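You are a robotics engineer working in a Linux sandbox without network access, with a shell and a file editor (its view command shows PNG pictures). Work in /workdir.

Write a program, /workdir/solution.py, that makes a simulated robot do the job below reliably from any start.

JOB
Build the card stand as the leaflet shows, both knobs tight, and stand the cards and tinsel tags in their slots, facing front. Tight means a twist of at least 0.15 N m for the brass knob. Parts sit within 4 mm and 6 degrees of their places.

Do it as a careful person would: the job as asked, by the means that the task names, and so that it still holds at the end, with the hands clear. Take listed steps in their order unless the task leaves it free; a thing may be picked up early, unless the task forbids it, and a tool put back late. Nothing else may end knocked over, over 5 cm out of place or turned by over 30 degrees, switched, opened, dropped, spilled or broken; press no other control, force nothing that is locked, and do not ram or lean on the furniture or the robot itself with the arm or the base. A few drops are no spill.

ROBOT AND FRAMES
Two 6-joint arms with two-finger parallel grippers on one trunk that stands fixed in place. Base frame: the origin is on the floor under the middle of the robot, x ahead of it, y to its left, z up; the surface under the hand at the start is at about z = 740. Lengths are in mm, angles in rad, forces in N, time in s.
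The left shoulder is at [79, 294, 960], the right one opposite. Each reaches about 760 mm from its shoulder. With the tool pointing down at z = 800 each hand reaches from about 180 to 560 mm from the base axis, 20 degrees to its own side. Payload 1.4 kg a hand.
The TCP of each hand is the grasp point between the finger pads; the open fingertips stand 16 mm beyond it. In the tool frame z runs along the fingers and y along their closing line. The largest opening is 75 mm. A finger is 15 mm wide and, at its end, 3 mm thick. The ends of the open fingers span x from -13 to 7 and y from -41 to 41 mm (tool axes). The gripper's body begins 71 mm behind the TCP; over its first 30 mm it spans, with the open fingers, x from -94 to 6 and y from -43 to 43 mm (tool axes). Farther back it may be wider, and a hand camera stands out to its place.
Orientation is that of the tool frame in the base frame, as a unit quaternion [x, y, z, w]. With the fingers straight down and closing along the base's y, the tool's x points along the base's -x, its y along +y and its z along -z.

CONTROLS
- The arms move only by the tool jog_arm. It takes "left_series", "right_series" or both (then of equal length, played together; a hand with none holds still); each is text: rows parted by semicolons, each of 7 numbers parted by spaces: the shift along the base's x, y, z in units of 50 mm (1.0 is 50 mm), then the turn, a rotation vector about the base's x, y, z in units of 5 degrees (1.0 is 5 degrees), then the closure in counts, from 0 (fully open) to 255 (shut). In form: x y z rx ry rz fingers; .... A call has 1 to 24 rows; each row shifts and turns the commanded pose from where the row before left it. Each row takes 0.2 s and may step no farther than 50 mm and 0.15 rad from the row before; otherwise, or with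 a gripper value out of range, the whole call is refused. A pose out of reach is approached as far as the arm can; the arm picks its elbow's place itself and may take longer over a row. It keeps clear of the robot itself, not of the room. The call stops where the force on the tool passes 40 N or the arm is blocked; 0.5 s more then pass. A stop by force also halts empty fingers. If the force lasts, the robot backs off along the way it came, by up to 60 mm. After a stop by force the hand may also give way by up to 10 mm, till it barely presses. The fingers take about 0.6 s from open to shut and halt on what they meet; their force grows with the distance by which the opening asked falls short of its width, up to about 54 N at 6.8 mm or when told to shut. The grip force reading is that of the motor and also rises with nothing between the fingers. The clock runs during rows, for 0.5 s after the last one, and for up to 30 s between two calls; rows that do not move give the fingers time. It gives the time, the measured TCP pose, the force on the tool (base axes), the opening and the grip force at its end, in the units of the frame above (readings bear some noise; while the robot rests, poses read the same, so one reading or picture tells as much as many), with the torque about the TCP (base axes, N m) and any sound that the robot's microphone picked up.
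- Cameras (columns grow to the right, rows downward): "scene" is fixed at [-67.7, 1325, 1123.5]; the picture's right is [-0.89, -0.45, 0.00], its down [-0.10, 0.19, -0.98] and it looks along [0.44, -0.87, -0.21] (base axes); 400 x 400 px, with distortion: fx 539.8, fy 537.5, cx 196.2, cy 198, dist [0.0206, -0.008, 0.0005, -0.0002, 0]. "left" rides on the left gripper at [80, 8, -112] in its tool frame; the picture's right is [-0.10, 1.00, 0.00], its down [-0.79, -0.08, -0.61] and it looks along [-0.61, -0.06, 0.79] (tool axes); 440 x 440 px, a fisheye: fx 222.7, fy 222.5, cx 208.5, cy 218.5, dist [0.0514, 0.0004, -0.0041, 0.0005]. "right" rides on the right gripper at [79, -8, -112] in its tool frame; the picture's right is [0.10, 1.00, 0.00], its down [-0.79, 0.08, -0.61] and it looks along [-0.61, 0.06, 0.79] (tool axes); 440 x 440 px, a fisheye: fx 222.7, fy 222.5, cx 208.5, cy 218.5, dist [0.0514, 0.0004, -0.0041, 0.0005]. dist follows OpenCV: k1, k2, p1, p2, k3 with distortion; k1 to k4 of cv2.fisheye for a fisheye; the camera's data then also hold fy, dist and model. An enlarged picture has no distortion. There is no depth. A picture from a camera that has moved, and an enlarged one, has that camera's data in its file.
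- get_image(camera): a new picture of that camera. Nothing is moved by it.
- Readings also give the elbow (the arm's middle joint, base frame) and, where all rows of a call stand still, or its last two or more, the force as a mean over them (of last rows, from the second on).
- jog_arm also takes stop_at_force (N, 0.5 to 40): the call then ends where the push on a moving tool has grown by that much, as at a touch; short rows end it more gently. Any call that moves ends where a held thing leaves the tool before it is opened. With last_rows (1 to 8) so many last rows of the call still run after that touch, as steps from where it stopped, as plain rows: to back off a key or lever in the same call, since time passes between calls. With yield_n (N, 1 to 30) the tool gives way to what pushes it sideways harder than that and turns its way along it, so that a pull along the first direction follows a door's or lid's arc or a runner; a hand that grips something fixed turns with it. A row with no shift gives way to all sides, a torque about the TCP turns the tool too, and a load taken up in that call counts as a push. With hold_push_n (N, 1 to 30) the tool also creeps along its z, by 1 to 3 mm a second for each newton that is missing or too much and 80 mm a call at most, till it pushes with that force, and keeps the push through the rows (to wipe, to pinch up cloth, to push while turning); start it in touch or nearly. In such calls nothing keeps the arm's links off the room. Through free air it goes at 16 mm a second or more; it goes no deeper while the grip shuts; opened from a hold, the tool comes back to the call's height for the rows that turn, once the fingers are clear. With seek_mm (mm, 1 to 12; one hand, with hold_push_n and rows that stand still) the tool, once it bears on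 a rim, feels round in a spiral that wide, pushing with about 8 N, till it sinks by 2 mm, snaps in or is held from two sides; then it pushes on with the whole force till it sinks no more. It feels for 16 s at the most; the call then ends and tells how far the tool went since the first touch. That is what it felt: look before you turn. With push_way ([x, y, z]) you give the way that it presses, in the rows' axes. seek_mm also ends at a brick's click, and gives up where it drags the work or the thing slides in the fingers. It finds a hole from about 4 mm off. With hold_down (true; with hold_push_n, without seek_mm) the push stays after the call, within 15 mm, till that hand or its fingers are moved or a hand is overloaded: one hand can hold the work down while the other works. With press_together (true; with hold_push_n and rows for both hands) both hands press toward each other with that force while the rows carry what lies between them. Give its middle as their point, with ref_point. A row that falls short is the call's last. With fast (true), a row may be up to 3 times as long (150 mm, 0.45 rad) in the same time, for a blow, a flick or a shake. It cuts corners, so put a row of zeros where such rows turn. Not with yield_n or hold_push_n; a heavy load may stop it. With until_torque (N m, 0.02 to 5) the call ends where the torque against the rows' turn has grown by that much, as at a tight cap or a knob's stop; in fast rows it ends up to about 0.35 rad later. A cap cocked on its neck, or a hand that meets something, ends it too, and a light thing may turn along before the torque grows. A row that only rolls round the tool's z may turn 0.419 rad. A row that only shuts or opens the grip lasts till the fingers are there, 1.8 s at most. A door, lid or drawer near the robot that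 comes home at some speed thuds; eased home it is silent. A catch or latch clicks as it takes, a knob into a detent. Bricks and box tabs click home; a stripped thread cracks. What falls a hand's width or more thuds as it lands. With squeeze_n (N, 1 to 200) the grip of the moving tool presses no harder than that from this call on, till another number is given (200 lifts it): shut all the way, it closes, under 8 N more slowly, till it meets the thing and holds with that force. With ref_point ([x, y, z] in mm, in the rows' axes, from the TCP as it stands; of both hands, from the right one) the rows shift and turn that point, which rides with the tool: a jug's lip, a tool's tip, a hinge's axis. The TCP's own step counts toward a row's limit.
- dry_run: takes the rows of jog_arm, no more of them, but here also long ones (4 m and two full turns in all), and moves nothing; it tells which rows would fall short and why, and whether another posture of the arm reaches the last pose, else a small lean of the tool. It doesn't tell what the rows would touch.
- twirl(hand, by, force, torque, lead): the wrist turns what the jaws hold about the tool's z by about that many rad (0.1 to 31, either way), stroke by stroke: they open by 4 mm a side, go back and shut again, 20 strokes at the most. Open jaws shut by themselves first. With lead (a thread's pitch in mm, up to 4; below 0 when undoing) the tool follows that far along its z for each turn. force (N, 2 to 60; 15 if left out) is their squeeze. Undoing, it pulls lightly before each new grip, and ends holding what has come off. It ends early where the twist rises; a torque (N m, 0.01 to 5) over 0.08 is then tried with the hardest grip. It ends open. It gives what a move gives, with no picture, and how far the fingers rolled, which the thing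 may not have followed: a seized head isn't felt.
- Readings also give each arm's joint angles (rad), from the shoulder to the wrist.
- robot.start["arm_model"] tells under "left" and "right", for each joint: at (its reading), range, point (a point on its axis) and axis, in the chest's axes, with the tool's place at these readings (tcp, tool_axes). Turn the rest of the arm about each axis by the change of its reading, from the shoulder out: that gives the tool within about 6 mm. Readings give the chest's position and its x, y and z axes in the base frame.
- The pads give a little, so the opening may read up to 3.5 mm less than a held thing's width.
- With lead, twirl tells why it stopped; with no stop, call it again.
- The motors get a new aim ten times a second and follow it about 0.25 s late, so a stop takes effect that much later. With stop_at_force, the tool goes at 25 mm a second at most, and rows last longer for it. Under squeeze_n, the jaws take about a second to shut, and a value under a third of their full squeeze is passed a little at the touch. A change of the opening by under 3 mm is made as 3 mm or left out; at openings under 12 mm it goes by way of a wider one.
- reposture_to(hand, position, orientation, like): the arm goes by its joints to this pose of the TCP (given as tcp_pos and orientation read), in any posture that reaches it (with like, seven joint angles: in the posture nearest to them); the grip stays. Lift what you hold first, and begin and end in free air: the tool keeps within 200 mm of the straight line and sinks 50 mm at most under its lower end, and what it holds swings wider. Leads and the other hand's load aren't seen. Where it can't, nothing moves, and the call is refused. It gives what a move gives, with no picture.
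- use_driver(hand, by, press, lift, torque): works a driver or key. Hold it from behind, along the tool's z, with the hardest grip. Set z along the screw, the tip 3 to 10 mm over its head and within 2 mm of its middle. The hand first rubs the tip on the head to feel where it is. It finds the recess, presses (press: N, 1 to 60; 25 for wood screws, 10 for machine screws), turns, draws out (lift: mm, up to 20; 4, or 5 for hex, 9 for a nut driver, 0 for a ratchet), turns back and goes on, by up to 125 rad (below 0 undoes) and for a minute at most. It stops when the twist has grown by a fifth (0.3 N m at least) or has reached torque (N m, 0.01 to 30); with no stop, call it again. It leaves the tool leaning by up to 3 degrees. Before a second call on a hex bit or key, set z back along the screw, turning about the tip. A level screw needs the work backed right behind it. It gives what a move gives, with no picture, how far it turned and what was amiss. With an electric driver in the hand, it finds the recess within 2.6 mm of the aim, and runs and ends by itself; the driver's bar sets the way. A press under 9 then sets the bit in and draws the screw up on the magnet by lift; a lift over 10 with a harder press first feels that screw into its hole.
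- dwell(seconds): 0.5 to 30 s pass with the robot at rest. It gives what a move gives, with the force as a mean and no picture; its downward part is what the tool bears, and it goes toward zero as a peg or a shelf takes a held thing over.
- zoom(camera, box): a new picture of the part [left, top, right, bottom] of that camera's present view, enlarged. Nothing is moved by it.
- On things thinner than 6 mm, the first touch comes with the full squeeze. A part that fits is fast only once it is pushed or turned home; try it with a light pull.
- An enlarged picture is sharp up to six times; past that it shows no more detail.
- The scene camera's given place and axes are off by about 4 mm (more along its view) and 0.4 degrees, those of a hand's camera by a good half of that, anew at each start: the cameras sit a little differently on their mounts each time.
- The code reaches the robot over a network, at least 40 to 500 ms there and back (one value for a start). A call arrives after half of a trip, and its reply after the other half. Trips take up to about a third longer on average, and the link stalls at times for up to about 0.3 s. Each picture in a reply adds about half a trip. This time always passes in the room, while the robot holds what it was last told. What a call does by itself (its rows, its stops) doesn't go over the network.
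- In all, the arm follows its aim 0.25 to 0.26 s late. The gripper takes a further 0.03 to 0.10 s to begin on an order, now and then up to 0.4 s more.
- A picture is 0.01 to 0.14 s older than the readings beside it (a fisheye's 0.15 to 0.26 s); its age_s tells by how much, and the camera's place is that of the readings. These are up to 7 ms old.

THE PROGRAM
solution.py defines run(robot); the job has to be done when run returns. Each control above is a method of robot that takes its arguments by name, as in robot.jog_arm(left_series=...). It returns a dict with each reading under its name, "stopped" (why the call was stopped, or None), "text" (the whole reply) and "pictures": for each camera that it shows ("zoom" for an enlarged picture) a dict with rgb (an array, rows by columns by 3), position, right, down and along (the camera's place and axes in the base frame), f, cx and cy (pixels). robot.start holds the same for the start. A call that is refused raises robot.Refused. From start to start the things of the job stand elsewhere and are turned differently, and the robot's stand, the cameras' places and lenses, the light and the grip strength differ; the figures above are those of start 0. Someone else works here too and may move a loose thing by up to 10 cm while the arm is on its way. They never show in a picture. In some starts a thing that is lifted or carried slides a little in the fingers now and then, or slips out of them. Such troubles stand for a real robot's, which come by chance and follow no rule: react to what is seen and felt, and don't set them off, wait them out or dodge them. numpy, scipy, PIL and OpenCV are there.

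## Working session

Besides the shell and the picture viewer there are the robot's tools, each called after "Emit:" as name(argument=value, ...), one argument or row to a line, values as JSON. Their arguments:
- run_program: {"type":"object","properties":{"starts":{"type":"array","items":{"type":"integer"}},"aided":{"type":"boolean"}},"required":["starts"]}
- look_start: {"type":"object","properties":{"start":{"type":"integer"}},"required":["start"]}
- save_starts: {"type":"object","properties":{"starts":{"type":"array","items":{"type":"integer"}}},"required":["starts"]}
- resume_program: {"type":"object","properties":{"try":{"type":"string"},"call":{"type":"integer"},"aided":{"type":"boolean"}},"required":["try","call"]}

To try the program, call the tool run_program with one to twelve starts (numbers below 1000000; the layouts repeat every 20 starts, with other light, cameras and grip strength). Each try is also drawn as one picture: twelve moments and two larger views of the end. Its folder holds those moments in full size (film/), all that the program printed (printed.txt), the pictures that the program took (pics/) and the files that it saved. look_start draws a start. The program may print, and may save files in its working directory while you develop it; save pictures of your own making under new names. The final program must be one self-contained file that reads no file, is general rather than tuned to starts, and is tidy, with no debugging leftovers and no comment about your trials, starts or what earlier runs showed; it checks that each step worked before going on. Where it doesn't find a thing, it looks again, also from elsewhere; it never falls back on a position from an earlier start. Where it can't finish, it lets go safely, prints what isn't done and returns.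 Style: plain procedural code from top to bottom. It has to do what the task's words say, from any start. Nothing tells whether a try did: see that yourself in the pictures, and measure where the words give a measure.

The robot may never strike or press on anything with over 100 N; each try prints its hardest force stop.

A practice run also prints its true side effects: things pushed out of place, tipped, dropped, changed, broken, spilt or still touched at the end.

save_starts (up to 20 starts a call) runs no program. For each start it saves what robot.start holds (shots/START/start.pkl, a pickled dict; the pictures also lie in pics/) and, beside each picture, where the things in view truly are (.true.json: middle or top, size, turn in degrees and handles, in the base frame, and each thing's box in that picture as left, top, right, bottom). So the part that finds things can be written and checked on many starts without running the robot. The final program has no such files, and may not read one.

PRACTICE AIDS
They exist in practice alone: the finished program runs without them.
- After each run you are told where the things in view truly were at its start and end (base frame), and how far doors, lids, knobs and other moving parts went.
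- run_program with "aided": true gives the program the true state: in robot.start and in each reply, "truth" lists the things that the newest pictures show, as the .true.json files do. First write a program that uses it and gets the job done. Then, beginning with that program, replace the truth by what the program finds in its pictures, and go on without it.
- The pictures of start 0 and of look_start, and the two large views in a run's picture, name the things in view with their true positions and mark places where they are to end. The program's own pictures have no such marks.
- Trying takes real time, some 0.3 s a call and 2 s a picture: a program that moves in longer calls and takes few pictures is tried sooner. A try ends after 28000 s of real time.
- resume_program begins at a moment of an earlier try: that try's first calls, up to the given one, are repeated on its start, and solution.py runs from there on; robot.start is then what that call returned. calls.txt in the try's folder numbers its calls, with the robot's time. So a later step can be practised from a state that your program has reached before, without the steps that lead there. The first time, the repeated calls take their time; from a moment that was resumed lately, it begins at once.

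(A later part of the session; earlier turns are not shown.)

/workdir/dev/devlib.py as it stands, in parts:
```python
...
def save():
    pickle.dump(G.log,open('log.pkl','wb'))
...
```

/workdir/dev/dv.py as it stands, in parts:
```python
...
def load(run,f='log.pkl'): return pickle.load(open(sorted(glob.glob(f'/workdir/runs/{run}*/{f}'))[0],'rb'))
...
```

Emit:
run_program(
  starts=[192,193,194,195,196,197,198,199,200,201,202,203],
)

```text
start 192: the program ran to its end; ended at 1503 s after 704 calls; force stops 0; side effects: none; picture: runs/067_start192/film.png
truly, at the start (base frame, mm): stand base middle [484.0, 24.0, 768.0], turned -87.0 degrees; stepped side middle [304.0, -377.0, 804.0], turned -92.0 degrees; stepped side middle [384.0, -380.0, 804.0], turned -92.0 degrees; red rail middle [428.0, 299.0, 770.0], turned 0.0 degrees; green rail middle [462.0, 474.0, 763.0], turned -147.0 degrees; blue rail middle [428.0, 247.0, 770.0], turned 0.0 degrees; post middle [287.0, 50.0, 753.0], turned 78.0 degrees; post middle [330.0, 41.0, 753.0], turned 78.0 degrees; top bar middle [428.0, 351.0, 767.0], turned 0.0 degrees; tinsel tag middle [328.0, -255.0, 795.0], turned -92.0 degrees; tinsel tag middle [371.0, -256.0, 795.0], turned -92.0 degrees; tinsel tag middle [457.0, -259.0, 795.0], turned -92.0 degrees; tinsel tag middle [543.0, -262.0, 795.0], turned -92.0 degrees; tinsel tag middle [285.0, -253.0, 795.0], turned -92.0 degrees; tinsel tag middle [414.0, -258.0, 795.0], turned -92.0 degrees; tinsel tag middle [500.0, -260.0, 795.0], turned -92.0 degrees
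truly, at the end (base frame, mm): stand base middle [614.0, 7.0, 768.0], turned -156.0 degrees; stepped side middle [714.0, 72.0, 806.0], turned -66.0 degrees; stepped side middle [499.0, -24.0, 806.0], turned -66.0 degrees; red rail middle [591.0, 61.0, 787.0], turned -156.0 degrees; green rail middle [607.0, 24.0, 825.0], turned 24.0 degrees; blue rail middle [622.0, -13.0, 863.0], turned -156.0 degrees; post middle [776.0, 7.0, 865.0], turned -156.0 degrees; post middle [505.0, -114.0, 865.0], turned -66.0 degrees; top bar middle [642.0, -54.0, 946.0], turned -156.0 degrees; tinsel tag middle [328.0, -255.0, 795.0], turned -92.0 degrees; tinsel tag middle [371.0, -256.0, 795.0], turned -92.0 degrees; tinsel tag middle [457.0, -259.0, 795.0], turned -92.0 degrees; tinsel tag middle [543.0, -262.0, 795.0], turned -92.0 degrees; tinsel tag middle [285.0, -253.0, 795.0], turned -92.0 degrees; tinsel tag middle [414.0, -258.0, 795.0], turned -92.0 degrees; tinsel tag middle [500.0, -260.0, 795.0], turned -92.0 degrees
knob 1: stopped in row 17 (right hand): the held thing left the tool; the commanded pose is now the measured one
knob 1: cannot find the base
knob 1: cannot find the base
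knob 1: cannot find the base
knob 1: cannot find the base
knob 1: cannot find the base
knob 1: cannot find the base
knob 1: cannot find the base
knob 1: cannot find the base
knob 1: cannot find the base
Not done: knob 1, winter card, navy card, yellow card, tag 0, tag 3, tag 5, tag 1, tag 2, tag 4, tag 6

start 193: the program ran to its end; ended at 2370 s after 1144 calls; force stops 0; side effects: none; picture: runs/067_start193/film.png
truly, at the start (base frame, mm): stand base middle [428.0, 97.0, 768.0], turned -92.0 degrees; stepped side middle [250.0, -283.0, 804.0], turned -93.0 degrees; stepped side middle [330.0, -287.0, 804.0], turned -93.0 degrees; red rail middle [370.0, 388.0, 770.0], turned 0.0 degrees; green rail middle [387.0, 560.0, 759.0], turned -20.0 degrees; blue rail middle [369.0, 336.0, 770.0], turned 0.0 degrees; post middle [231.0, 151.0, 753.0], turned 86.0 degrees; post middle [274.0, 148.0, 753.0], turned 86.0 degrees; top bar middle [370.0, 440.0, 767.0], turned 0.0 degrees; tinsel tag middle [277.0, -161.0, 795.0], turned -93.0 degrees; tinsel tag middle [320.0, -164.0, 795.0], turned -93.0 degrees; tinsel tag middle [406.0, -168.0, 795.0], turned -93.0 degrees; tinsel tag middle [492.0, -173.0, 795.0], turned -93.0 degrees; tinsel tag middle [234.0, -159.0, 795.0], turned -93.0 degrees; tinsel tag middle [363.0, -166.0, 795.0], turned -93.0 degrees; tinsel tag middle [449.0, -171.0, 795.0], turned -93.0 degrees
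truly, at the end (base frame, mm): stand base middle [428.0, 97.0, 768.0], turned -92.0 degrees; stepped side middle [415.0, 215.0, 806.0], turned -2.0 degrees; stepped side middle [405.0, -21.0, 806.0], turned -2.0 degrees; red rail middle [370.0, 98.0, 787.0], turned -92.0 degrees; green rail middle [410.0, 97.0, 825.0], turned -92.0 degrees; blue rail middle [450.0, 96.0, 863.0], turned -92.0 degrees; post middle [500.0, 241.0, 865.0], turned -93.0 degrees; post middle [488.0, -54.0, 865.0], turned -94.0 degrees; top bar middle [494.0, 94.0, 946.0], turned -92.0 degrees; tinsel tag middle [369.0, 218.0, 835.0], turned -92.0 degrees; tinsel tag middle [368.0, 139.0, 835.0], turned -92.0 degrees; tinsel tag middle [367.0, 59.0, 836.0], turned -92.0 degrees; tinsel tag middle [361.0, -20.0, 835.0], turned -92.0 degrees; tinsel tag middle [407.0, 177.0, 873.0], turned -92.0 degrees; tinsel tag middle [404.0, 98.0, 873.0], turned -92.0 degrees; tinsel tag middle [405.0, 17.0, 874.0], turned -92.0 degrees
The stand is built and all cards and tags are in.

start 194: the program ran to its end; ended at 2405 s after 1203 calls; force stops 0; side effects: none; picture: runs/067_start194/film.png
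truly, at the start (base frame, mm): stand base middle [596.0, -41.0, 768.0], turned -93.0 degrees; stepped side middle [393.0, -436.0, 804.0], turned -89.0 degrees; stepped side middle [473.0, -435.0, 804.0], turned -89.0 degrees; red rail middle [539.0, 252.0, 770.0], turned 2.0 degrees; green rail middle [519.0, 386.0, 765.0], turned 21.0 degrees; blue rail middle [541.0, 200.0, 770.0], turned 2.0 degrees; post middle [375.0, 15.0, 753.0], turned 95.0 degrees; post middle [419.0, 19.0, 753.0], turned 95.0 degrees; top bar middle [537.0, 304.0, 767.0], turned 2.0 degrees; tinsel tag middle [412.0, -312.0, 795.0], turned -89.0 degrees; tinsel tag middle [455.0, -312.0, 795.0], turned -89.0 degrees; tinsel tag middle [541.0, -311.0, 795.0], turned -89.0 degrees; tinsel tag middle [626.0, -310.0, 795.0], turned -89.0 degrees; tinsel tag middle [369.0, -313.0, 795.0], turned -89.0 degrees; tinsel tag middle [498.0, -312.0, 795.0], turned -89.0 degrees; tinsel tag middle [584.0, -311.0, 795.0], turned -89.0 degrees
truly, at the end (base frame, mm): stand base middle [510.0, -41.0, 768.0], turned -86.0 degrees; stepped side middle [483.0, 75.0, 806.0], turned 4.0 degrees; stepped side middle [500.0, -160.0, 806.0], turned 4.0 degrees; red rail middle [451.0, -46.0, 787.0], turned -86.0 degrees; green rail middle [491.0, -43.0, 825.0], turned -86.0 degrees; blue rail middle [532.0, -40.0, 863.0], turned -86.0 degrees; post middle [585.0, -184.0, 865.0], turned -179.0 degrees; post middle [565.0, 111.0, 865.0], turned -88.0 degrees; top bar middle [576.0, -37.0, 946.0], turned -86.0 degrees; tinsel tag middle [437.0, 71.0, 835.0], turned -86.0 degrees; tinsel tag middle [442.0, -6.0, 835.0], turned -86.0 degrees; tinsel tag middle [448.0, -85.0, 835.0], turned -86.0 degrees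; tinsel tag middle [453.0, -164.0, 835.0], turned -86.0 degrees; tinsel tag middle [480.0, 36.0, 873.0], turned -86.0 degrees; tinsel tag middle [485.0, -43.0, 873.0], turned -86.0 degrees; tinsel tag middle [491.0, -121.0, 873.0], turned -86.0 degrees
post 1: no grip on the post 1
bar: the slots of the bar face another way
bar: the slots of the bar face another way
winter card: the winter card does not sit right
The stand is built and all cards and tags are in.

start 195: the program ran to its end; ended at 2470 s after 1080 calls; force stops 0; side effects: none; picture: runs/067_start195/film.png
truly, at the start (base frame, mm): stand base middle [546.0, 135.0, 768.0], turned -84.0 degrees; stepped side middle [350.0, -232.0, 804.0], turned -92.0 degrees; stepped side middle [430.0, -235.0, 804.0], turned -92.0 degrees; red rail middle [478.0, 449.0, 770.0], turned 0.0 degrees; green rail middle [523.0, 642.0, 753.0], turned 10.0 degrees; blue rail middle [478.0, 397.0, 770.0], turned 0.0 degrees; post middle [343.0, 216.0, 753.0], turned 85.0 degrees; post middle [387.0, 212.0, 753.0], turned 85.0 degrees; top bar middle [478.0, 501.0, 767.0], turned 0.0 degrees; tinsel tag middle [375.0, -110.0, 795.0], turned -92.0 degrees; tinsel tag middle [418.0, -112.0, 795.0], turned -92.0 degrees; tinsel tag middle [504.0, -115.0, 795.0], turned -92.0 degrees; tinsel tag middle [590.0, -119.0, 795.0], turned -92.0 degrees; tinsel tag middle [332.0, -108.0, 795.0], turned -92.0 degrees; tinsel tag middle [461.0, -113.0, 795.0], turned -92.0 degrees; tinsel tag middle [547.0, -117.0, 795.0], turned -92.0 degrees
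truly, at the end (base frame, mm): stand base middle [479.0, 134.0, 768.0], turned -89.0 degrees; stepped side middle [459.0, 252.0, 806.0], turned 1.0 degrees; stepped side middle [462.0, 16.0, 806.0], turned 1.0 degrees; red rail middle [421.0, 133.0, 787.0], turned -89.0 degrees; green rail middle [461.0, 134.0, 825.0], turned -89.0 degrees; blue rail middle [501.0, 134.0, 863.0], turned -89.0 degrees; post middle [543.0, 283.0, 865.0], turned -1.0 degrees; post middle [546.0, -13.0, 865.0], turned -2.0 degrees; top bar middle [545.0, 134.0, 946.0], turned 91.0 degrees; tinsel tag middle [413.0, 251.0, 835.0], turned -89.0 degrees; tinsel tag middle [414.0, 173.0, 835.0], turned -89.0 degrees; tinsel tag middle [415.0, 94.0, 835.0], turned -89.0 degrees; tinsel tag middle [416.0, 14.0, 835.0], turned -89.0 degrees; tinsel tag middle [453.0, 213.0, 873.0], turned -89.0 degrees; tinsel tag middle [454.0, 133.0, 873.0], turned -89.0 degrees; tinsel tag middle [460.0, 55.0, 874.0], turned -89.0 degrees
The stand is built and all cards and tags are in.

start 196: the program ran to its end; ended at 2153 s after 1062 calls; force stops 0; side effects: none; picture: runs/067_start196/film.png
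truly, at the start (base frame, mm): stand base middle [478.0, 71.0, 768.0], turned -86.0 degrees; stepped side middle [298.0, -334.0, 804.0], turned -91.0 degrees; stepped side middle [378.0, -335.0, 804.0], turned -91.0 degrees; red rail middle [419.0, 350.0, 770.0], turned -1.0 degrees; green rail middle [393.0, 490.0, 764.0], turned -12.0 degrees; blue rail middle [418.0, 298.0, 770.0], turned -1.0 degrees; post middle [250.0, 80.0, 753.0], turned 90.0 degrees; post middle [294.0, 81.0, 753.0], turned 90.0 degrees; top bar middle [419.0, 402.0, 767.0], turned -1.0 degrees; tinsel tag middle [321.0, -211.0, 795.0], turned -91.0 degrees; tinsel tag middle [363.0, -212.0, 795.0], turned -91.0 degrees; tinsel tag middle [449.0, -213.0, 795.0], turned -91.0 degrees; tinsel tag middle [535.0, -215.0, 795.0], turned -91.0 degrees; tinsel tag middle [277.0, -210.0, 795.0], turned -91.0 degrees; tinsel tag middle [407.0, -213.0, 795.0], turned -91.0 degrees; tinsel tag middle [492.0, -214.0, 795.0], turned -91.0 degrees
truly, at the end (base frame, mm): stand base middle [450.0, 71.0, 768.0], turned -89.0 degrees; stepped side middle [429.0, 189.0, 806.0], turned 1.0 degrees; stepped side middle [433.0, -47.0, 806.0], turned 1.0 degrees; red rail middle [391.0, 69.0, 787.0], turned -89.0 degrees; green rail middle [431.0, 70.0, 825.0], turned -89.0 degrees; blue rail middle [471.0, 71.0, 863.0], turned -89.0 degrees; post middle [513.0, 220.0, 865.0], turned -91.0 degrees; post middle [518.0, -76.0, 865.0], turned -91.0 degrees; top bar middle [515.0, 72.0, 946.0], turned -89.0 degrees; tinsel tag middle [383.0, 187.0, 835.0], turned -89.0 degrees; tinsel tag middle [384.0, 110.0, 835.0], turned -89.0 degrees; tinsel tag middle [385.0, 30.0, 835.0], turned -89.0 degrees; tinsel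 tag middle [387.0, -50.0, 835.0], turned -89.0 degrees; tinsel tag middle [424.0, 148.0, 873.0], turned -89.0 degrees; tinsel tag middle [425.0, 71.0, 873.0], turned -89.0 degrees; tinsel tag middle [426.0, -9.0, 873.0], turned -89.0 degrees
The stand is built and all cards and tags are in.

start 197: the program ran to its end; ended at 2854 s after 1286 calls; force stops 0; side effects: none; picture: runs/067_start197/film.png
truly, at the start (base frame, mm): stand base middle [519.0, -41.0, 768.0], turned -103.0 degrees; stepped side middle [343.0, -437.0, 804.0], turned -90.0 degrees; stepped side middle [423.0, -436.0, 804.0], turned -90.0 degrees; red rail middle [478.0, 249.0, 770.0], turned 0.0 degrees; green rail middle [478.0, 353.0, 770.0], turned 0.0 degrees; blue rail middle [478.0, 197.0, 770.0], turned 0.0 degrees; post middle [305.0, -4.0, 753.0], turned 92.0 degrees; post middle [349.0, -2.0, 753.0], turned 92.0 degrees; top bar middle [478.0, 301.0, 767.0], turned 0.0 degrees; tinsel tag middle [363.0, -314.0, 795.0], turned -90.0 degrees; tinsel tag middle [406.0, -313.0, 795.0], turned -90.0 degrees; tinsel tag middle [492.0, -313.0, 795.0], turned -90.0 degrees; tinsel tag middle [578.0, -312.0, 795.0], turned -90.0 degrees; tinsel tag middle [320.0, -314.0, 795.0], turned -90.0 degrees; tinsel tag middle [449.0, -313.0, 795.0], turned -90.0 degrees; tinsel tag middle [535.0, -313.0, 795.0], turned -90.0 degrees
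truly, at the end (base frame, mm): stand base middle [473.0, -43.0, 768.0], turned -91.0 degrees; stepped side middle [456.0, 75.0, 806.0], turned 0.0 degrees; stepped side middle [454.0, -161.0, 806.0], turned 0.0 degrees; red rail middle [415.0, -44.0, 787.0], turned -91.0 degrees; green rail middle [455.0, -44.0, 825.0], turned -90.0 degrees; blue rail middle [495.0, -43.0, 863.0], turned -90.0 degrees; post middle [540.0, 104.0, 865.0], turned -92.0 degrees; post middle [537.0, -192.0, 865.0], turned -2.0 degrees; top bar middle [539.0, -44.0, 946.0], turned -91.0 degrees; tinsel tag middle [410.0, 76.0, 835.0], turned -91.0 degrees; tinsel tag middle [409.0, -3.0, 835.0], turned -91.0 degrees; tinsel tag middle [408.0, -83.0, 835.0], turned -91.0 degrees; tinsel tag middle [407.0, -162.0, 835.0], turned -91.0 degrees; tinsel tag middle [449.0, 36.0, 873.0], turned -90.0 degrees; tinsel tag middle [448.0, -44.0, 873.0], turned -90.0 degrees; tinsel tag middle [448.0, -123.0, 873.0], turned -90.0 degrees
red rail: no grip on the red rail
blue rail: the blue rail does not go in
knob 1: stopped in row 3 (right hand): the held thing left the tool; the commanded pose is now the measured one
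The stand is built and all cards and tags are in.

start 198: the program ran to its end; ended at 308 s after 116 calls; force stops 0; side effects: none; picture: runs/067_start198/film.png
truly, at the start (base frame, mm): stand base middle [437.0, 104.0, 768.0], turned -88.0 degrees; stepped side middle [238.0, -275.0, 804.0], turned -94.0 degrees; stepped side middle [318.0, -279.0, 804.0], turned -94.0 degrees; red rail middle [375.0, 400.0, 770.0], turned 3.0 degrees; green rail middle [369.0, 503.0, 770.0], turned 3.0 degrees; blue rail middle [377.0, 348.0, 770.0], turned 3.0 degrees; post middle [222.0, 133.0, 753.0], turned 90.0 degrees; post middle [266.0, 133.0, 753.0], turned 90.0 degrees; top bar middle [372.0, 451.0, 767.0], turned 3.0 degrees; tinsel tag middle [267.0, -153.0, 795.0], turned -94.0 degrees; tinsel tag middle [310.0, -156.0, 795.0], turned -94.0 degrees; tinsel tag middle [396.0, -162.0, 795.0], turned -94.0 degrees; tinsel tag middle [482.0, -168.0, 795.0], turned -94.0 degrees; tinsel tag middle [224.0, -150.0, 795.0], turned -94.0 degrees; tinsel tag middle [353.0, -159.0, 795.0], turned -94.0 degrees; tinsel tag middle [439.0, -165.0, 795.0], turned -94.0 degrees
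truly, at the end (base frame, mm): stand base middle [437.0, 104.0, 768.0], turned -88.0 degrees; stepped side middle [309.0, -299.0, 818.0], turned -94.0 degrees; stepped side middle [320.0, -279.0, 804.0], turned -94.0 degrees; red rail middle [375.0, 400.0, 770.0], turned 3.0 degrees; green rail middle [369.0, 503.0, 770.0], turned 3.0 degrees; blue rail middle [377.0, 348.0, 770.0], turned 3.0 degrees; post middle [222.0, 133.0, 753.0], turned 90.0 degrees; post middle [266.0, 133.0, 753.0], turned 90.0 degrees; top bar middle [372.0, 451.0, 767.0], turned 3.0 degrees; tinsel tag middle [267.0, -154.0, 795.0], turned -94.0 degrees; tinsel tag middle [310.0, -156.0, 795.0], turned -94.0 degrees; tinsel tag middle [396.0, -162.0, 795.0], turned -94.0 degrees; tinsel tag middle [482.0, -167.0, 795.0], turned -94.0 degrees; tinsel tag middle [224.0, -151.0, 795.0], turned -94.0 degrees; tinsel tag middle [353.0, -159.0, 795.0], turned -94.0 degrees; tinsel tag middle [439.0, -165.0, 795.0], turned -94.0 degrees
side 0: stopped in row 6 (right hand): the held thing left the tool; the commanded pose is now the measured one
side 0: no grip on the side 0
side 0: no grip on the side 0
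side 0: no grip on the side 0
side 0: the right hand did not shut on what it should
side 0: the right hand did not shut on what it should
side 0: the right hand did not shut on what it should
side 0: the side 0 is not where it was
side 0: the right hand did not shut on what it should
side 0: the right hand did not shut on what it should
Not done: side 0, side 1, red rail, green rail, blue rail, post 0, post 1, bar, knob 0, knob 1, winter card, navy card, yellow card, tag 0, tag 3, tag 5, tag 1, tag 2, tag 4, tag 6

start 199: the program ran to its end; ended at 2155 s after 985 calls; force stops 0; side effects: none; picture: runs/067_start199/film.png
truly, at the start (base frame, mm): stand base middle [407.0, -17.0, 768.0], turned -95.0 degrees; stepped side middle [260.0, -392.0, 804.0], turned -88.0 degrees; stepped side middle [340.0, -389.0, 804.0], turned -88.0 degrees; red rail middle [378.0, 288.0, 770.0], turned -9.0 degrees; green rail middle [405.0, 471.0, 764.0], turned -156.0 degrees; blue rail middle [370.0, 237.0, 770.0], turned -9.0 degrees; post middle [200.0, 34.0, 753.0], turned 87.0 degrees; post middle [243.0, 32.0, 753.0], turned 87.0 degrees; top bar middle [386.0, 340.0, 767.0], turned -9.0 degrees; tinsel tag middle [276.0, -268.0, 795.0], turned -88.0 degrees; tinsel tag middle [319.0, -267.0, 795.0], turned -88.0 degrees; tinsel tag middle [405.0, -263.0, 795.0], turned -88.0 degrees; tinsel tag middle [491.0, -260.0, 795.0], turned -88.0 degrees; tinsel tag middle [233.0, -270.0, 795.0], turned -88.0 degrees; tinsel tag middle [362.0, -265.0, 795.0], turned -88.0 degrees; tinsel tag middle [448.0, -261.0, 795.0], turned -88.0 degrees
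truly, at the end (base frame, mm): stand base middle [407.0, -17.0, 768.0], turned -95.0 degrees; stepped side middle [398.0, 102.0, 806.0], turned -5.0 degrees; stepped side middle [379.0, -133.0, 806.0], turned -5.0 degrees; red rail middle [348.0, -13.0, 787.0], turned -95.0 degrees; green rail middle [388.0, -16.0, 825.0], turned 85.0 degrees; blue rail middle [428.0, -19.0, 863.0], turned -95.0 degrees; post middle [484.0, 126.0, 865.0], turned -96.0 degrees; post middle [461.0, -170.0, 865.0], turned -7.0 degrees; top bar middle [472.0, -22.0, 946.0], turned -95.0 degrees; tinsel tag middle [351.0, 107.0, 835.0], turned -95.0 degrees; tinsel tag middle [345.0, 28.0, 835.0], turned -95.0 degrees; tinsel tag middle [339.0, -52.0, 835.0], turned -95.0 degrees; tinsel tag middle [333.0, -130.0, 835.0], turned -95.0 degrees; tinsel tag middle [388.0, 64.0, 873.0], turned -95.0 degrees; tinsel tag middle [382.0, -15.0, 873.0], turned -95.0 degrees; tinsel tag middle [375.0, -94.0, 873.0], turned -95.0 degrees
red rail: the red rail is not where it was
knob 1: a pose is out of reach
The stand is built and all cards and tags are in.

start 200: the program ran to its end; ended at 2338 s after 1107 calls; force stops 0; side effects: none; picture: runs/067_start200/film.png
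truly, at the start (base frame, mm): stand base middle [522.0, 12.0, 768.0], turned -99.0 degrees; stepped side middle [323.0, -377.0, 804.0], turned -93.0 degrees; stepped side middle [403.0, -381.0, 804.0], turned -93.0 degrees; red rail middle [465.0, 295.0, 770.0], turned -1.0 degrees; green rail middle [444.0, 491.0, 759.0], turned 40.0 degrees; blue rail middle [346.0, 83.0, 773.0], turned -101.0 degrees; post middle [298.0, 29.0, 753.0], turned 170.0 degrees; post middle [342.0, 28.0, 753.0], turned -176.0 degrees; top bar middle [466.0, 347.0, 767.0], turned -1.0 degrees; tinsel tag middle [350.0, -255.0, 795.0], turned -93.0 degrees; tinsel tag middle [393.0, -258.0, 795.0], turned -93.0 degrees; tinsel tag middle [479.0, -263.0, 795.0], turned -93.0 degrees; tinsel tag middle [565.0, -267.0, 795.0], turned -93.0 degrees; tinsel tag middle [307.0, -253.0, 795.0], turned -93.0 degrees; tinsel tag middle [436.0, -260.0, 795.0], turned -93.0 degrees; tinsel tag middle [522.0, -265.0, 795.0], turned -93.0 degrees
truly, at the end (base frame, mm): stand base middle [465.0, 11.0, 768.0], turned -91.0 degrees; stepped side middle [449.0, 130.0, 806.0], turned -1.0 degrees; stepped side middle [446.0, -106.0, 806.0], turned -1.0 degrees; red rail middle [407.0, 13.0, 787.0], turned -91.0 degrees; green rail middle [447.0, 11.0, 825.0], turned -91.0 degrees; blue rail middle [488.0, 11.0, 863.0], turned -91.0 degrees; post middle [533.0, 159.0, 865.0], turned -92.0 degrees; post middle [529.0, -138.0, 865.0], turned -2.0 degrees; top bar middle [531.0, 10.0, 946.0], turned -91.0 degrees; tinsel tag middle [402.0, 131.0, 835.0], turned -91.0 degrees; tinsel tag middle [401.0, 52.0, 835.0], turned -91.0 degrees; tinsel tag middle [401.0, -26.0, 835.0], turned -91.0 degrees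; tinsel tag middle [400.0, -107.0, 835.0], turned -91.0 degrees; tinsel tag middle [442.0, 90.0, 873.0], turned -91.0 degrees; tinsel tag middle [441.0, 11.0, 873.0], turned -91.0 degrees; tinsel tag middle [440.0, -67.0, 873.0], turned -91.0 degrees
The stand is built and all cards and tags are in.

start 201: the program ran to its end; ended at 2289 s after 1084 calls; force stops 0; side effects: none; picture: runs/067_start201/film.png
truly, at the start (base frame, mm): stand base middle [553.0, -62.0, 768.0], turned -93.0 degrees; stepped side middle [394.0, -438.0, 804.0], turned -91.0 degrees; stepped side middle [474.0, -439.0, 804.0], turned -91.0 degrees; red rail middle [503.0, 249.0, 770.0], turned -1.0 degrees; green rail middle [546.0, 427.0, 753.0], turned -16.0 degrees; blue rail middle [538.0, 132.0, 751.0], turned -4.0 degrees; post middle [341.0, 10.0, 753.0], turned 89.0 degrees; post middle [385.0, 9.0, 753.0], turned 89.0 degrees; top bar middle [504.0, 301.0, 767.0], turned -1.0 degrees; tinsel tag middle [416.0, -315.0, 795.0], turned -91.0 degrees; tinsel tag middle [459.0, -316.0, 795.0], turned -91.0 degrees; tinsel tag middle [545.0, -318.0, 795.0], turned -91.0 degrees; tinsel tag middle [631.0, -319.0, 795.0], turned -91.0 degrees; tinsel tag middle [373.0, -315.0, 795.0], turned -91.0 degrees; tinsel tag middle [502.0, -317.0, 795.0], turned -91.0 degrees; tinsel tag middle [588.0, -318.0, 795.0], turned -91.0 degrees
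truly, at the end (base frame, mm): stand base middle [488.0, -62.0, 768.0], turned -90.0 degrees; stepped side middle [470.0, 56.0, 806.0], turned 0.0 degrees; stepped side middle [471.0, -180.0, 806.0], turned 0.0 degrees; red rail middle [430.0, -63.0, 787.0], turned -90.0 degrees; green rail middle [470.0, -62.0, 825.0], turned -90.0 degrees; blue rail middle [510.0, -61.0, 863.0], turned -90.0 degrees; post middle [554.0, 86.0, 865.0], turned -91.0 degrees; post middle [555.0, -209.0, 865.0], turned 179.0 degrees; top bar middle [554.0, -62.0, 946.0], turned -90.0 degrees; tinsel tag middle [424.0, 56.0, 835.0], turned -90.0 degrees; tinsel tag middle [424.0, -22.0, 835.0], turned -90.0 degrees; tinsel tag middle [424.0, -103.0, 835.0], turned -90.0 degrees; tinsel tag middle [425.0, -181.0, 835.0], turned -90.0 degrees; tinsel tag middle [464.0, 17.0, 873.0], turned -90.0 degrees; tinsel tag middle [464.0, -62.0, 873.0], turned -90.0 degrees; tinsel tag middle [464.0, -142.0, 873.0], turned -90.0 degrees
blue rail: the right hand does not get to its grip
The stand is built and all cards and tags are in.

start 202: the program ran to its end; ended at 2558 s after 1110 calls; force stops 0; side effects: none; picture: runs/067_start202/film.png
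truly, at the start (base frame, mm): stand base middle [552.0, -75.0, 768.0], turned -93.0 degrees; stepped side middle [393.0, -438.0, 804.0], turned -90.0 degrees; stepped side middle [473.0, -438.0, 804.0], turned -90.0 degrees; red rail middle [520.0, 253.0, 770.0], turned 11.0 degrees; green rail middle [492.0, 442.0, 759.0], turned 159.0 degrees; blue rail middle [530.0, 202.0, 770.0], turned 11.0 degrees; post middle [357.0, 4.0, 753.0], turned 95.0 degrees; post middle [401.0, 8.0, 753.0], turned 95.0 degrees; top bar middle [510.0, 304.0, 767.0], turned 11.0 degrees; tinsel tag middle [414.0, -315.0, 795.0], turned -90.0 degrees; tinsel tag middle [456.0, -315.0, 795.0], turned -90.0 degrees; tinsel tag middle [542.0, -315.0, 795.0], turned -90.0 degrees; tinsel tag middle [628.0, -315.0, 795.0], turned -90.0 degrees; tinsel tag middle [370.0, -315.0, 795.0], turned -90.0 degrees; tinsel tag middle [500.0, -315.0, 795.0], turned -90.0 degrees; tinsel tag middle [585.0, -315.0, 795.0], turned -90.0 degrees
truly, at the end (base frame, mm): stand base middle [492.0, -78.0, 768.0], turned -88.0 degrees; stepped side middle [470.0, 39.0, 806.0], turned 2.0 degrees; stepped side middle [478.0, -197.0, 806.0], turned 2.0 degrees; red rail middle [434.0, -81.0, 787.0], turned -88.0 degrees; green rail middle [474.0, -78.0, 825.0], turned 92.0 degrees; blue rail middle [514.0, -77.0, 863.0], turned -88.0 degrees; post middle [553.0, 72.0, 865.0], turned -90.0 degrees; post middle [563.0, -224.0, 865.0], turned 180.0 degrees; top bar middle [558.0, -77.0, 946.0], turned -88.0 degrees; tinsel tag middle [423.0, 38.0, 835.0], turned -88.0 degrees; tinsel tag middle [426.0, -41.0, 835.0], turned -88.0 degrees; tinsel tag middle [429.0, -121.0, 835.0], turned -88.0 degrees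; tinsel tag middle [431.0, -199.0, 835.0], turned -88.0 degrees; tinsel tag middle [465.0, 1.0, 873.0], turned -88.0 degrees; tinsel tag middle [467.0, -78.0, 873.0], turned -88.0 degrees; tinsel tag middle [470.0, -158.0, 873.0], turned -88.0 degrees
The stand is built and all cards and tags are in.

start 203: the program ran to its end; ended at 2581 s after 1126 calls; force stops 0; side effects: none; picture: runs/067_start203/film.png
truly, at the start (base frame, mm): stand base middle [578.0, 101.0, 768.0], turned -81.0 degrees; stepped side middle [393.0, -288.0, 804.0], turned -90.0 degrees; stepped side middle [473.0, -288.0, 804.0], turned -90.0 degrees; red rail middle [533.0, 398.0, 770.0], turned 2.0 degrees; green rail middle [529.0, 502.0, 770.0], turned 2.0 degrees; blue rail middle [570.0, 359.0, 770.0], turned 1.0 degrees; post middle [341.0, 134.0, 753.0], turned 88.0 degrees; post middle [385.0, 132.0, 753.0], turned 88.0 degrees; top bar middle [531.0, 450.0, 767.0], turned 2.0 degrees; tinsel tag middle [413.0, -165.0, 795.0], turned -90.0 degrees; tinsel tag middle [456.0, -165.0, 795.0], turned -90.0 degrees; tinsel tag middle [542.0, -165.0, 795.0], turned -90.0 degrees; tinsel tag middle [628.0, -165.0, 795.0], turned -90.0 degrees; tinsel tag middle [370.0, -165.0, 795.0], turned -90.0 degrees; tinsel tag middle [499.0, -165.0, 795.0], turned -90.0 degrees; tinsel tag middle [585.0, -165.0, 795.0], turned -90.0 degrees
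truly, at the end (base frame, mm): stand base middle [489.0, 104.0, 768.0], turned -91.0 degrees; stepped side middle [473.0, 223.0, 806.0], turned -1.0 degrees; stepped side middle [468.0, -13.0, 806.0], turned -1.0 degrees; red rail middle [431.0, 106.0, 787.0], turned -91.0 degrees; green rail middle [471.0, 105.0, 825.0], turned -91.0 degrees; blue rail middle [511.0, 104.0, 863.0], turned -91.0 degrees; post middle [557.0, 251.0, 865.0], turned -93.0 degrees; post middle [552.0, -45.0, 865.0], turned -3.0 degrees; top bar middle [555.0, 103.0, 946.0], turned -91.0 degrees; tinsel tag middle [427.0, 225.0, 835.0], turned -91.0 degrees; tinsel tag middle [425.0, 147.0, 835.0], turned -91.0 degrees; tinsel tag middle [424.0, 67.0, 835.0], turned -91.0 degrees; tinsel tag middle [422.0, -11.0, 835.0], turned -91.0 degrees; tinsel tag middle [466.0, 183.0, 873.0], turned -91.0 degrees; tinsel tag middle [464.0, 105.0, 873.0], turned -91.0 degrees; tinsel tag middle [463.0, 26.0, 873.0], turned -91.0 degrees
knob 1: stopped in row 12 (right hand): the held thing left the tool; the commanded pose is now the measured one
base: the red rail had to be pressed down
The stand is built and all cards and tags are in.
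```

```bash
cd /workdir; md5sum solution.py; ls runs | tail -30; ls runs/067_start194; ls runs/067_start194/film; ls runs/067_start194/pics | tail -5
```

```text
10681e6f879feab125b343743cefcfe1  solution.py
063_start176
063_start177
063_start178
063_start179
064_start172
065_start172
066_start180
066_start181
066_start182
066_start183
066_start184
066_start185
066_start186
066_start187
066_start188
066_start189
066_start190
066_start191
067_start192
067_start193
067_start194
067_start195
067_start196
067_start197
067_start198
067_start199
067_start200
067_start201
067_start202
067_start203
calls.txt
film
film.png
pics
printed.txt
solution.py
00_0s.png
01_52s.png
02_131s.png
03_207s.png
04_324s.png
05_626s.png
06_780s.png
07_1074s.png
08_1322s.png
09_1628s.png
10_2226s.png
11_2405s.png
996_zoom.png
998_zoom.json
998_zoom.png
999_zoom.json
999_zoom.png
```

View /workdir/runs/067_start194/film.png

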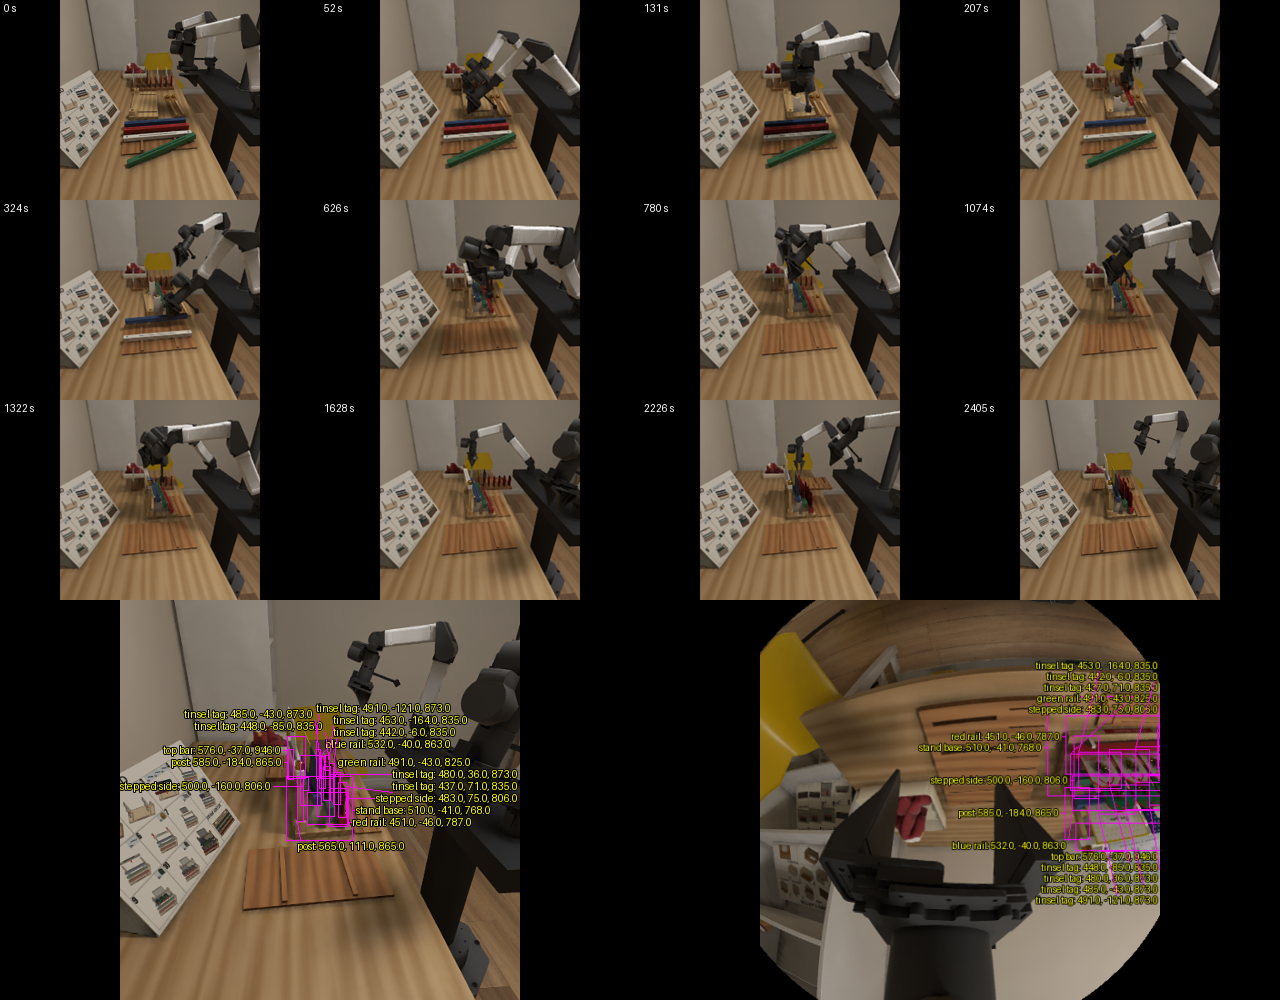

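```bash
cd /workdir/runs; for d in 066* 067*; do echo "== $d: $(ls $d | tr '\n' ' ') film=$(ls $d/film 2>/dev/null | wc -l) pics=$(ls $d/pics 2>/dev/null | wc -l)"; tail -3 $d/printed.txt 2>/dev/null; done; python3 -c "
from PIL import Image
print(Image.open('067_start194/film.png').size, Image.open('067_start194/film/11_2405s.png').size)"
```

```text
== 066_start180:  film=0 pics=0
== 066_start181:  film=0 pics=0
== 066_start182:  film=0 pics=0
== 066_start183:  film=0 pics=0
== 066_start184:  film=0 pics=0
== 066_start185:  film=0 pics=0
== 066_start186:  film=0 pics=0
== 066_start187:  film=0 pics=0
== 066_start188:  film=0 pics=0
== 066_start189:  film=0 pics=0
== 066_start190:  film=0 pics=0
== 066_start191:  film=0 pics=0
== 067_start192: calls.txt film film.png pics printed.txt solution.py  film=12 pics=424
knob 1: cannot find the base
knob 1: cannot find the base
Not done: knob 1, winter card, navy card, yellow card, tag 0, tag 3, tag 5, tag 1, tag 2, tag 4, tag 6
== 067_start193: calls.txt film film.png pics printed.txt solution.py  film=12 pics=688
The stand is built and all cards and tags are in.
== 067_start194: calls.txt film film.png pics printed.txt solution.py  film=12 pics=674
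bar: the slots of the bar face another way
winter card: the winter card does not sit right
The stand is built and all cards and tags are in.
== 067_start195: calls.txt film film.png pics printed.txt solution.py  film=12 pics=578
The stand is built and all cards and tags are in.
== 067_start196: calls.txt film film.png pics printed.txt solution.py  film=12 pics=592
The stand is built and all cards and tags are in.
== 067_start197: calls.txt film film.png pics printed.txt solution.py  film=12 pics=744
blue rail: the blue rail does not go in
knob 1: stopped in row 3 (right hand): the held thing left the tool; the commanded pose is now the measured one
The stand is built and all cards and tags are in.
== 067_start198: calls.txt film film.png pics printed.txt solution.py  film=12 pics=92
side 0: the right hand did not shut on what it should
side 0: the right hand did not shut on what it should
Not done: side 0, side 1, red rail, green rail, blue rail, post 0, post 1, bar, knob 0, knob 1, winter card, navy card, yellow card, tag 0, tag 3, tag 5, tag 1, tag 2, tag 4, tag 6
== 067_start199: calls.txt film film.png pics printed.txt solution.py  film=12 pics=574
red rail: the red rail is not where it was
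knob 1: a pose is out of reach
The stand is built and all cards and tags are in.
== 067_start200: calls.txt film film.png pics printed.txt solution.py  film=12 pics=650
The stand is built and all cards and tags are in.
== 067_start201: calls.txt film film.png pics printed.txt solution.py  film=12 pics=618
blue rail: the right hand does not get to its grip
The stand is built and all cards and tags are in.
== 067_start202: calls.txt film film.png pics printed.txt solution.py  film=12 pics=606
The stand is built and all cards and tags are in.
== 067_start203: calls.txt film film.png pics printed.txt solution.py  film=12 pics=624
knob 1: stopped in row 12 (right hand): the held thing left the tool; the commanded pose is now the measured one
base: the red rail had to be pressed down
The stand is built and all cards and tags are in.
(1280, 1000) (640, 400)
```

```bash
cd /workdir/runs; for s in 193 194 195; do echo $s; ls 067_start$s/pics/*.png | sed 's#.*/##' | sort -n | tail -12 | tr '\n' ' '; echo; done; tail -30 067_start194/calls.txt | cut -c1-160; sed -n '/^def take_stock/,/^def [a-z_]*(/p' ../solution.py | head -80
```

```text
193
1195_zoom.png 1197_zoom.png 1199_zoom.png 1201_zoom.png 1202_zoom.png 1203_zoom.png 1204_zoom.png 1206_zoom.png 1208_zoom.png 1209_zoom.png 1211_zoom.png 1212_zoom.png 
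194
1222_zoom.png 1223_zoom.png 1224_zoom.png 1226_zoom.png 1227_zoom.png 1228_zoom.png 1230_right.png 1242_right.png 1244_right.png 1258_right.png 1260_right.png 1274_right.png 
195
1107_zoom.png 1108_zoom.png 1109_zoom.png 1110_zoom.png 1111_zoom.png 1112_zoom.png 1113_zoom.png 1115_zoom.png 1117_right.png 1132_right.png 1135_right.png 1149_right.png 
1174 2342.3 s jog_arm
1175 2347.7 s jog_arm
1176 2348.7 s jog_arm
1177 2350.2 s jog_arm
1178 2351.4 s jog_arm
1179 2352.6 s jog_arm
1180 2357.0 s jog_arm
1181 2357.9 s jog_arm
1182 2359.3 s jog_arm
1183 2360.9 s jog_arm
1184 2365.6 s jog_arm
1185 2365.6 s get_image
1186 2371.1 s jog_arm
1187 2371.1 s get_image
1188 2373.7 s jog_arm
1189 2376.9 s jog_arm
1190 2379.5 s jog_arm
1191 2384.8 s jog_arm
1192 2385.8 s jog_arm
1193 2387.2 s jog_arm
1194 2388.4 s jog_arm
1195 2389.5 s jog_arm
1196 2394.3 s jog_arm
1197 2395.2 s jog_arm
1198 2396.0 s jog_arm
1199 2397.6 s jog_arm
1200 2399.4 s jog_arm
1201 2399.4 s get_image
1202 2402.3 s jog_arm
1203 2405.3 s jog_arm
def take_stock(name):
    """After a trouble, finds the base again, and finds out whether a part is still in the hand, or else where it is."""
    for hand in HANDS:
        bend_elbow(hand)
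    thing, step = now.things[name], now.steps.get(name)
    hand = thing.parent
    if hand in HANDS:
        loosen(name, play_of(name))
        if not holds(hand, now.arms[hand].width):
            now.arms[hand].held, (x, y, _) = None, corners_of(name).mean(0)
            seat = carrier_of(step), inv(pose_of(carrier_of(step))) @ seat_of(step) @ shift(0, 0, 3)
            for parent, pose in (seat, thing.source):          # it may have stayed in its seat, or where it was taken
                if np.linalg.norm((pose_of(parent) @ pose - pose_of(name))[:3, 3]) < 50:
                    put(name, parent, pose, spread((1, 2, 3), 2))
                    break
            else:
                put(name, None, shift(x, y, TABLE_Z) @ ways_to_lie(thing.kind)[0], spread(30, 20))
    refind("base")
    if thing.parent in HANDS:
        go_and_view(other(hand), [name], corners_of(name), False)
        look(other(hand), [name], corners_of(name))
    elif name != "base":
        refind(name)


def try_to(action, name, *arguments):
```

```bash
cd /workdir/runs; mkdir -p /tmp/m; cat > /tmp/m/sheet.py <<'E'
import sys,glob,os
from PIL import Image, ImageDraw
d=sys.argv[1]; a=int(sys.argv[2]); b=int(sys.argv[3]) if len(sys.argv)>3 else None
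fs=sorted(glob.glob(d+'/pics/*.png'),key=lambda f:int(os.path.basename(f).split('_')[0]))
fs=fs[a:b]
n=len(fs); c=10; s=150
im=Image.new('RGB',(c*s,((n+c-1)//c)*s))
for i,f in enumerate(fs):
    t=Image.open(f).convert('RGB'); t.thumbnail((s,s)); ImageDraw.Draw(t).text((2,2),os.path.basename(f)[:-4],fill=(255,255,0)); im.paste(t,((i%c)*s,(i//c)*s))
im.save('/tmp/m/s.png')
E
python3 /tmp/m/sheet.py 067_start194 -50; sed -n '/^def run(/,$p' ../solution.py
```

```text
def run(robot):
    begin(robot)
    lay_out()
    undone = ["the whole stand"]
    try:
        build(undone)
    except Exception as trouble:
        print(trouble)
    clear_hands()
    for hand in HANDS:
        try_to(park, "base", hand)
    print("Not done: " + ", ".join(undone) if undone else "The stand is built and all cards and tags are in.")
```

View /tmp/m/s.png

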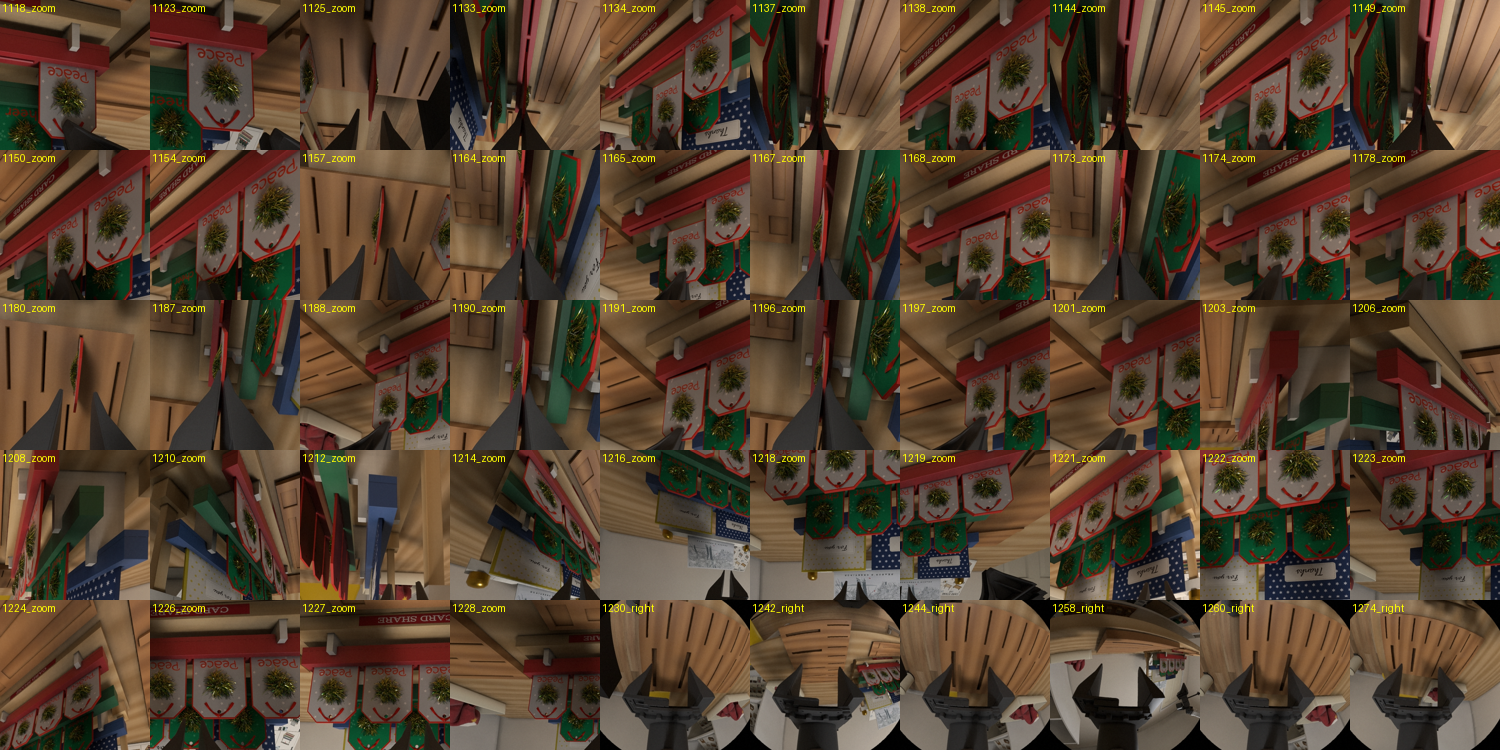

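```bash
cd /workdir/runs; cat 067_start194/pics/1216_zoom.json; cat > /tmp/m/ends.py <<'E'
import sys,glob,os,json
import numpy as np
from PIL import Image, ImageDraw, ImageOps
runs=sys.argv[1:]
s=300; c=5
im=Image.new('RGB',(c*s,len(runs)*s))
for r,d in enumerate(runs):
    fs=sorted(glob.glob(d+'/pics/*_zoom.png'),key=lambda f:int(os.path.basename(f).split('_')[0]))[-13:]
    sc=[]
    for f in fs:
        j=json.load(open(f[:-4]+'.json'))
        sc.append(j['along'][2])
    idx=sorted(np.argsort(sc)[::-1][:c])
    for k,i in enumerate(idx):
        t=Image.open(fs[i]).convert('RGB')
        j=json.load(open(fs[i][:-4]+'.json'))
        if j['down'][2]>0: t=t.rotate(180)
        t=ImageOps.autocontrast(t.resize((s,s)),preserve_tone=True)
        ImageDraw.Draw(t).text((2,2),d[-3:]+' '+os.path.basename(fs[i])[:-9],fill=(255,0,255))
        im.paste(t,(k*s,r*s))
im.save('/tmp/m/e.png')
E
python3 /tmp/m/ends.py 067_start19[3-7]
```

```text
{"position": [341.6, -53.4, 1112.2], "right": [-0.33, 0.9432, -0.0377], "down": [0.0005, 0.04, 0.9992], "along": [0.944, 0.3297, -0.0136], "f": 174.7, "cx": 374.5, "cy": 374.5, "age_s": 0.187}
```

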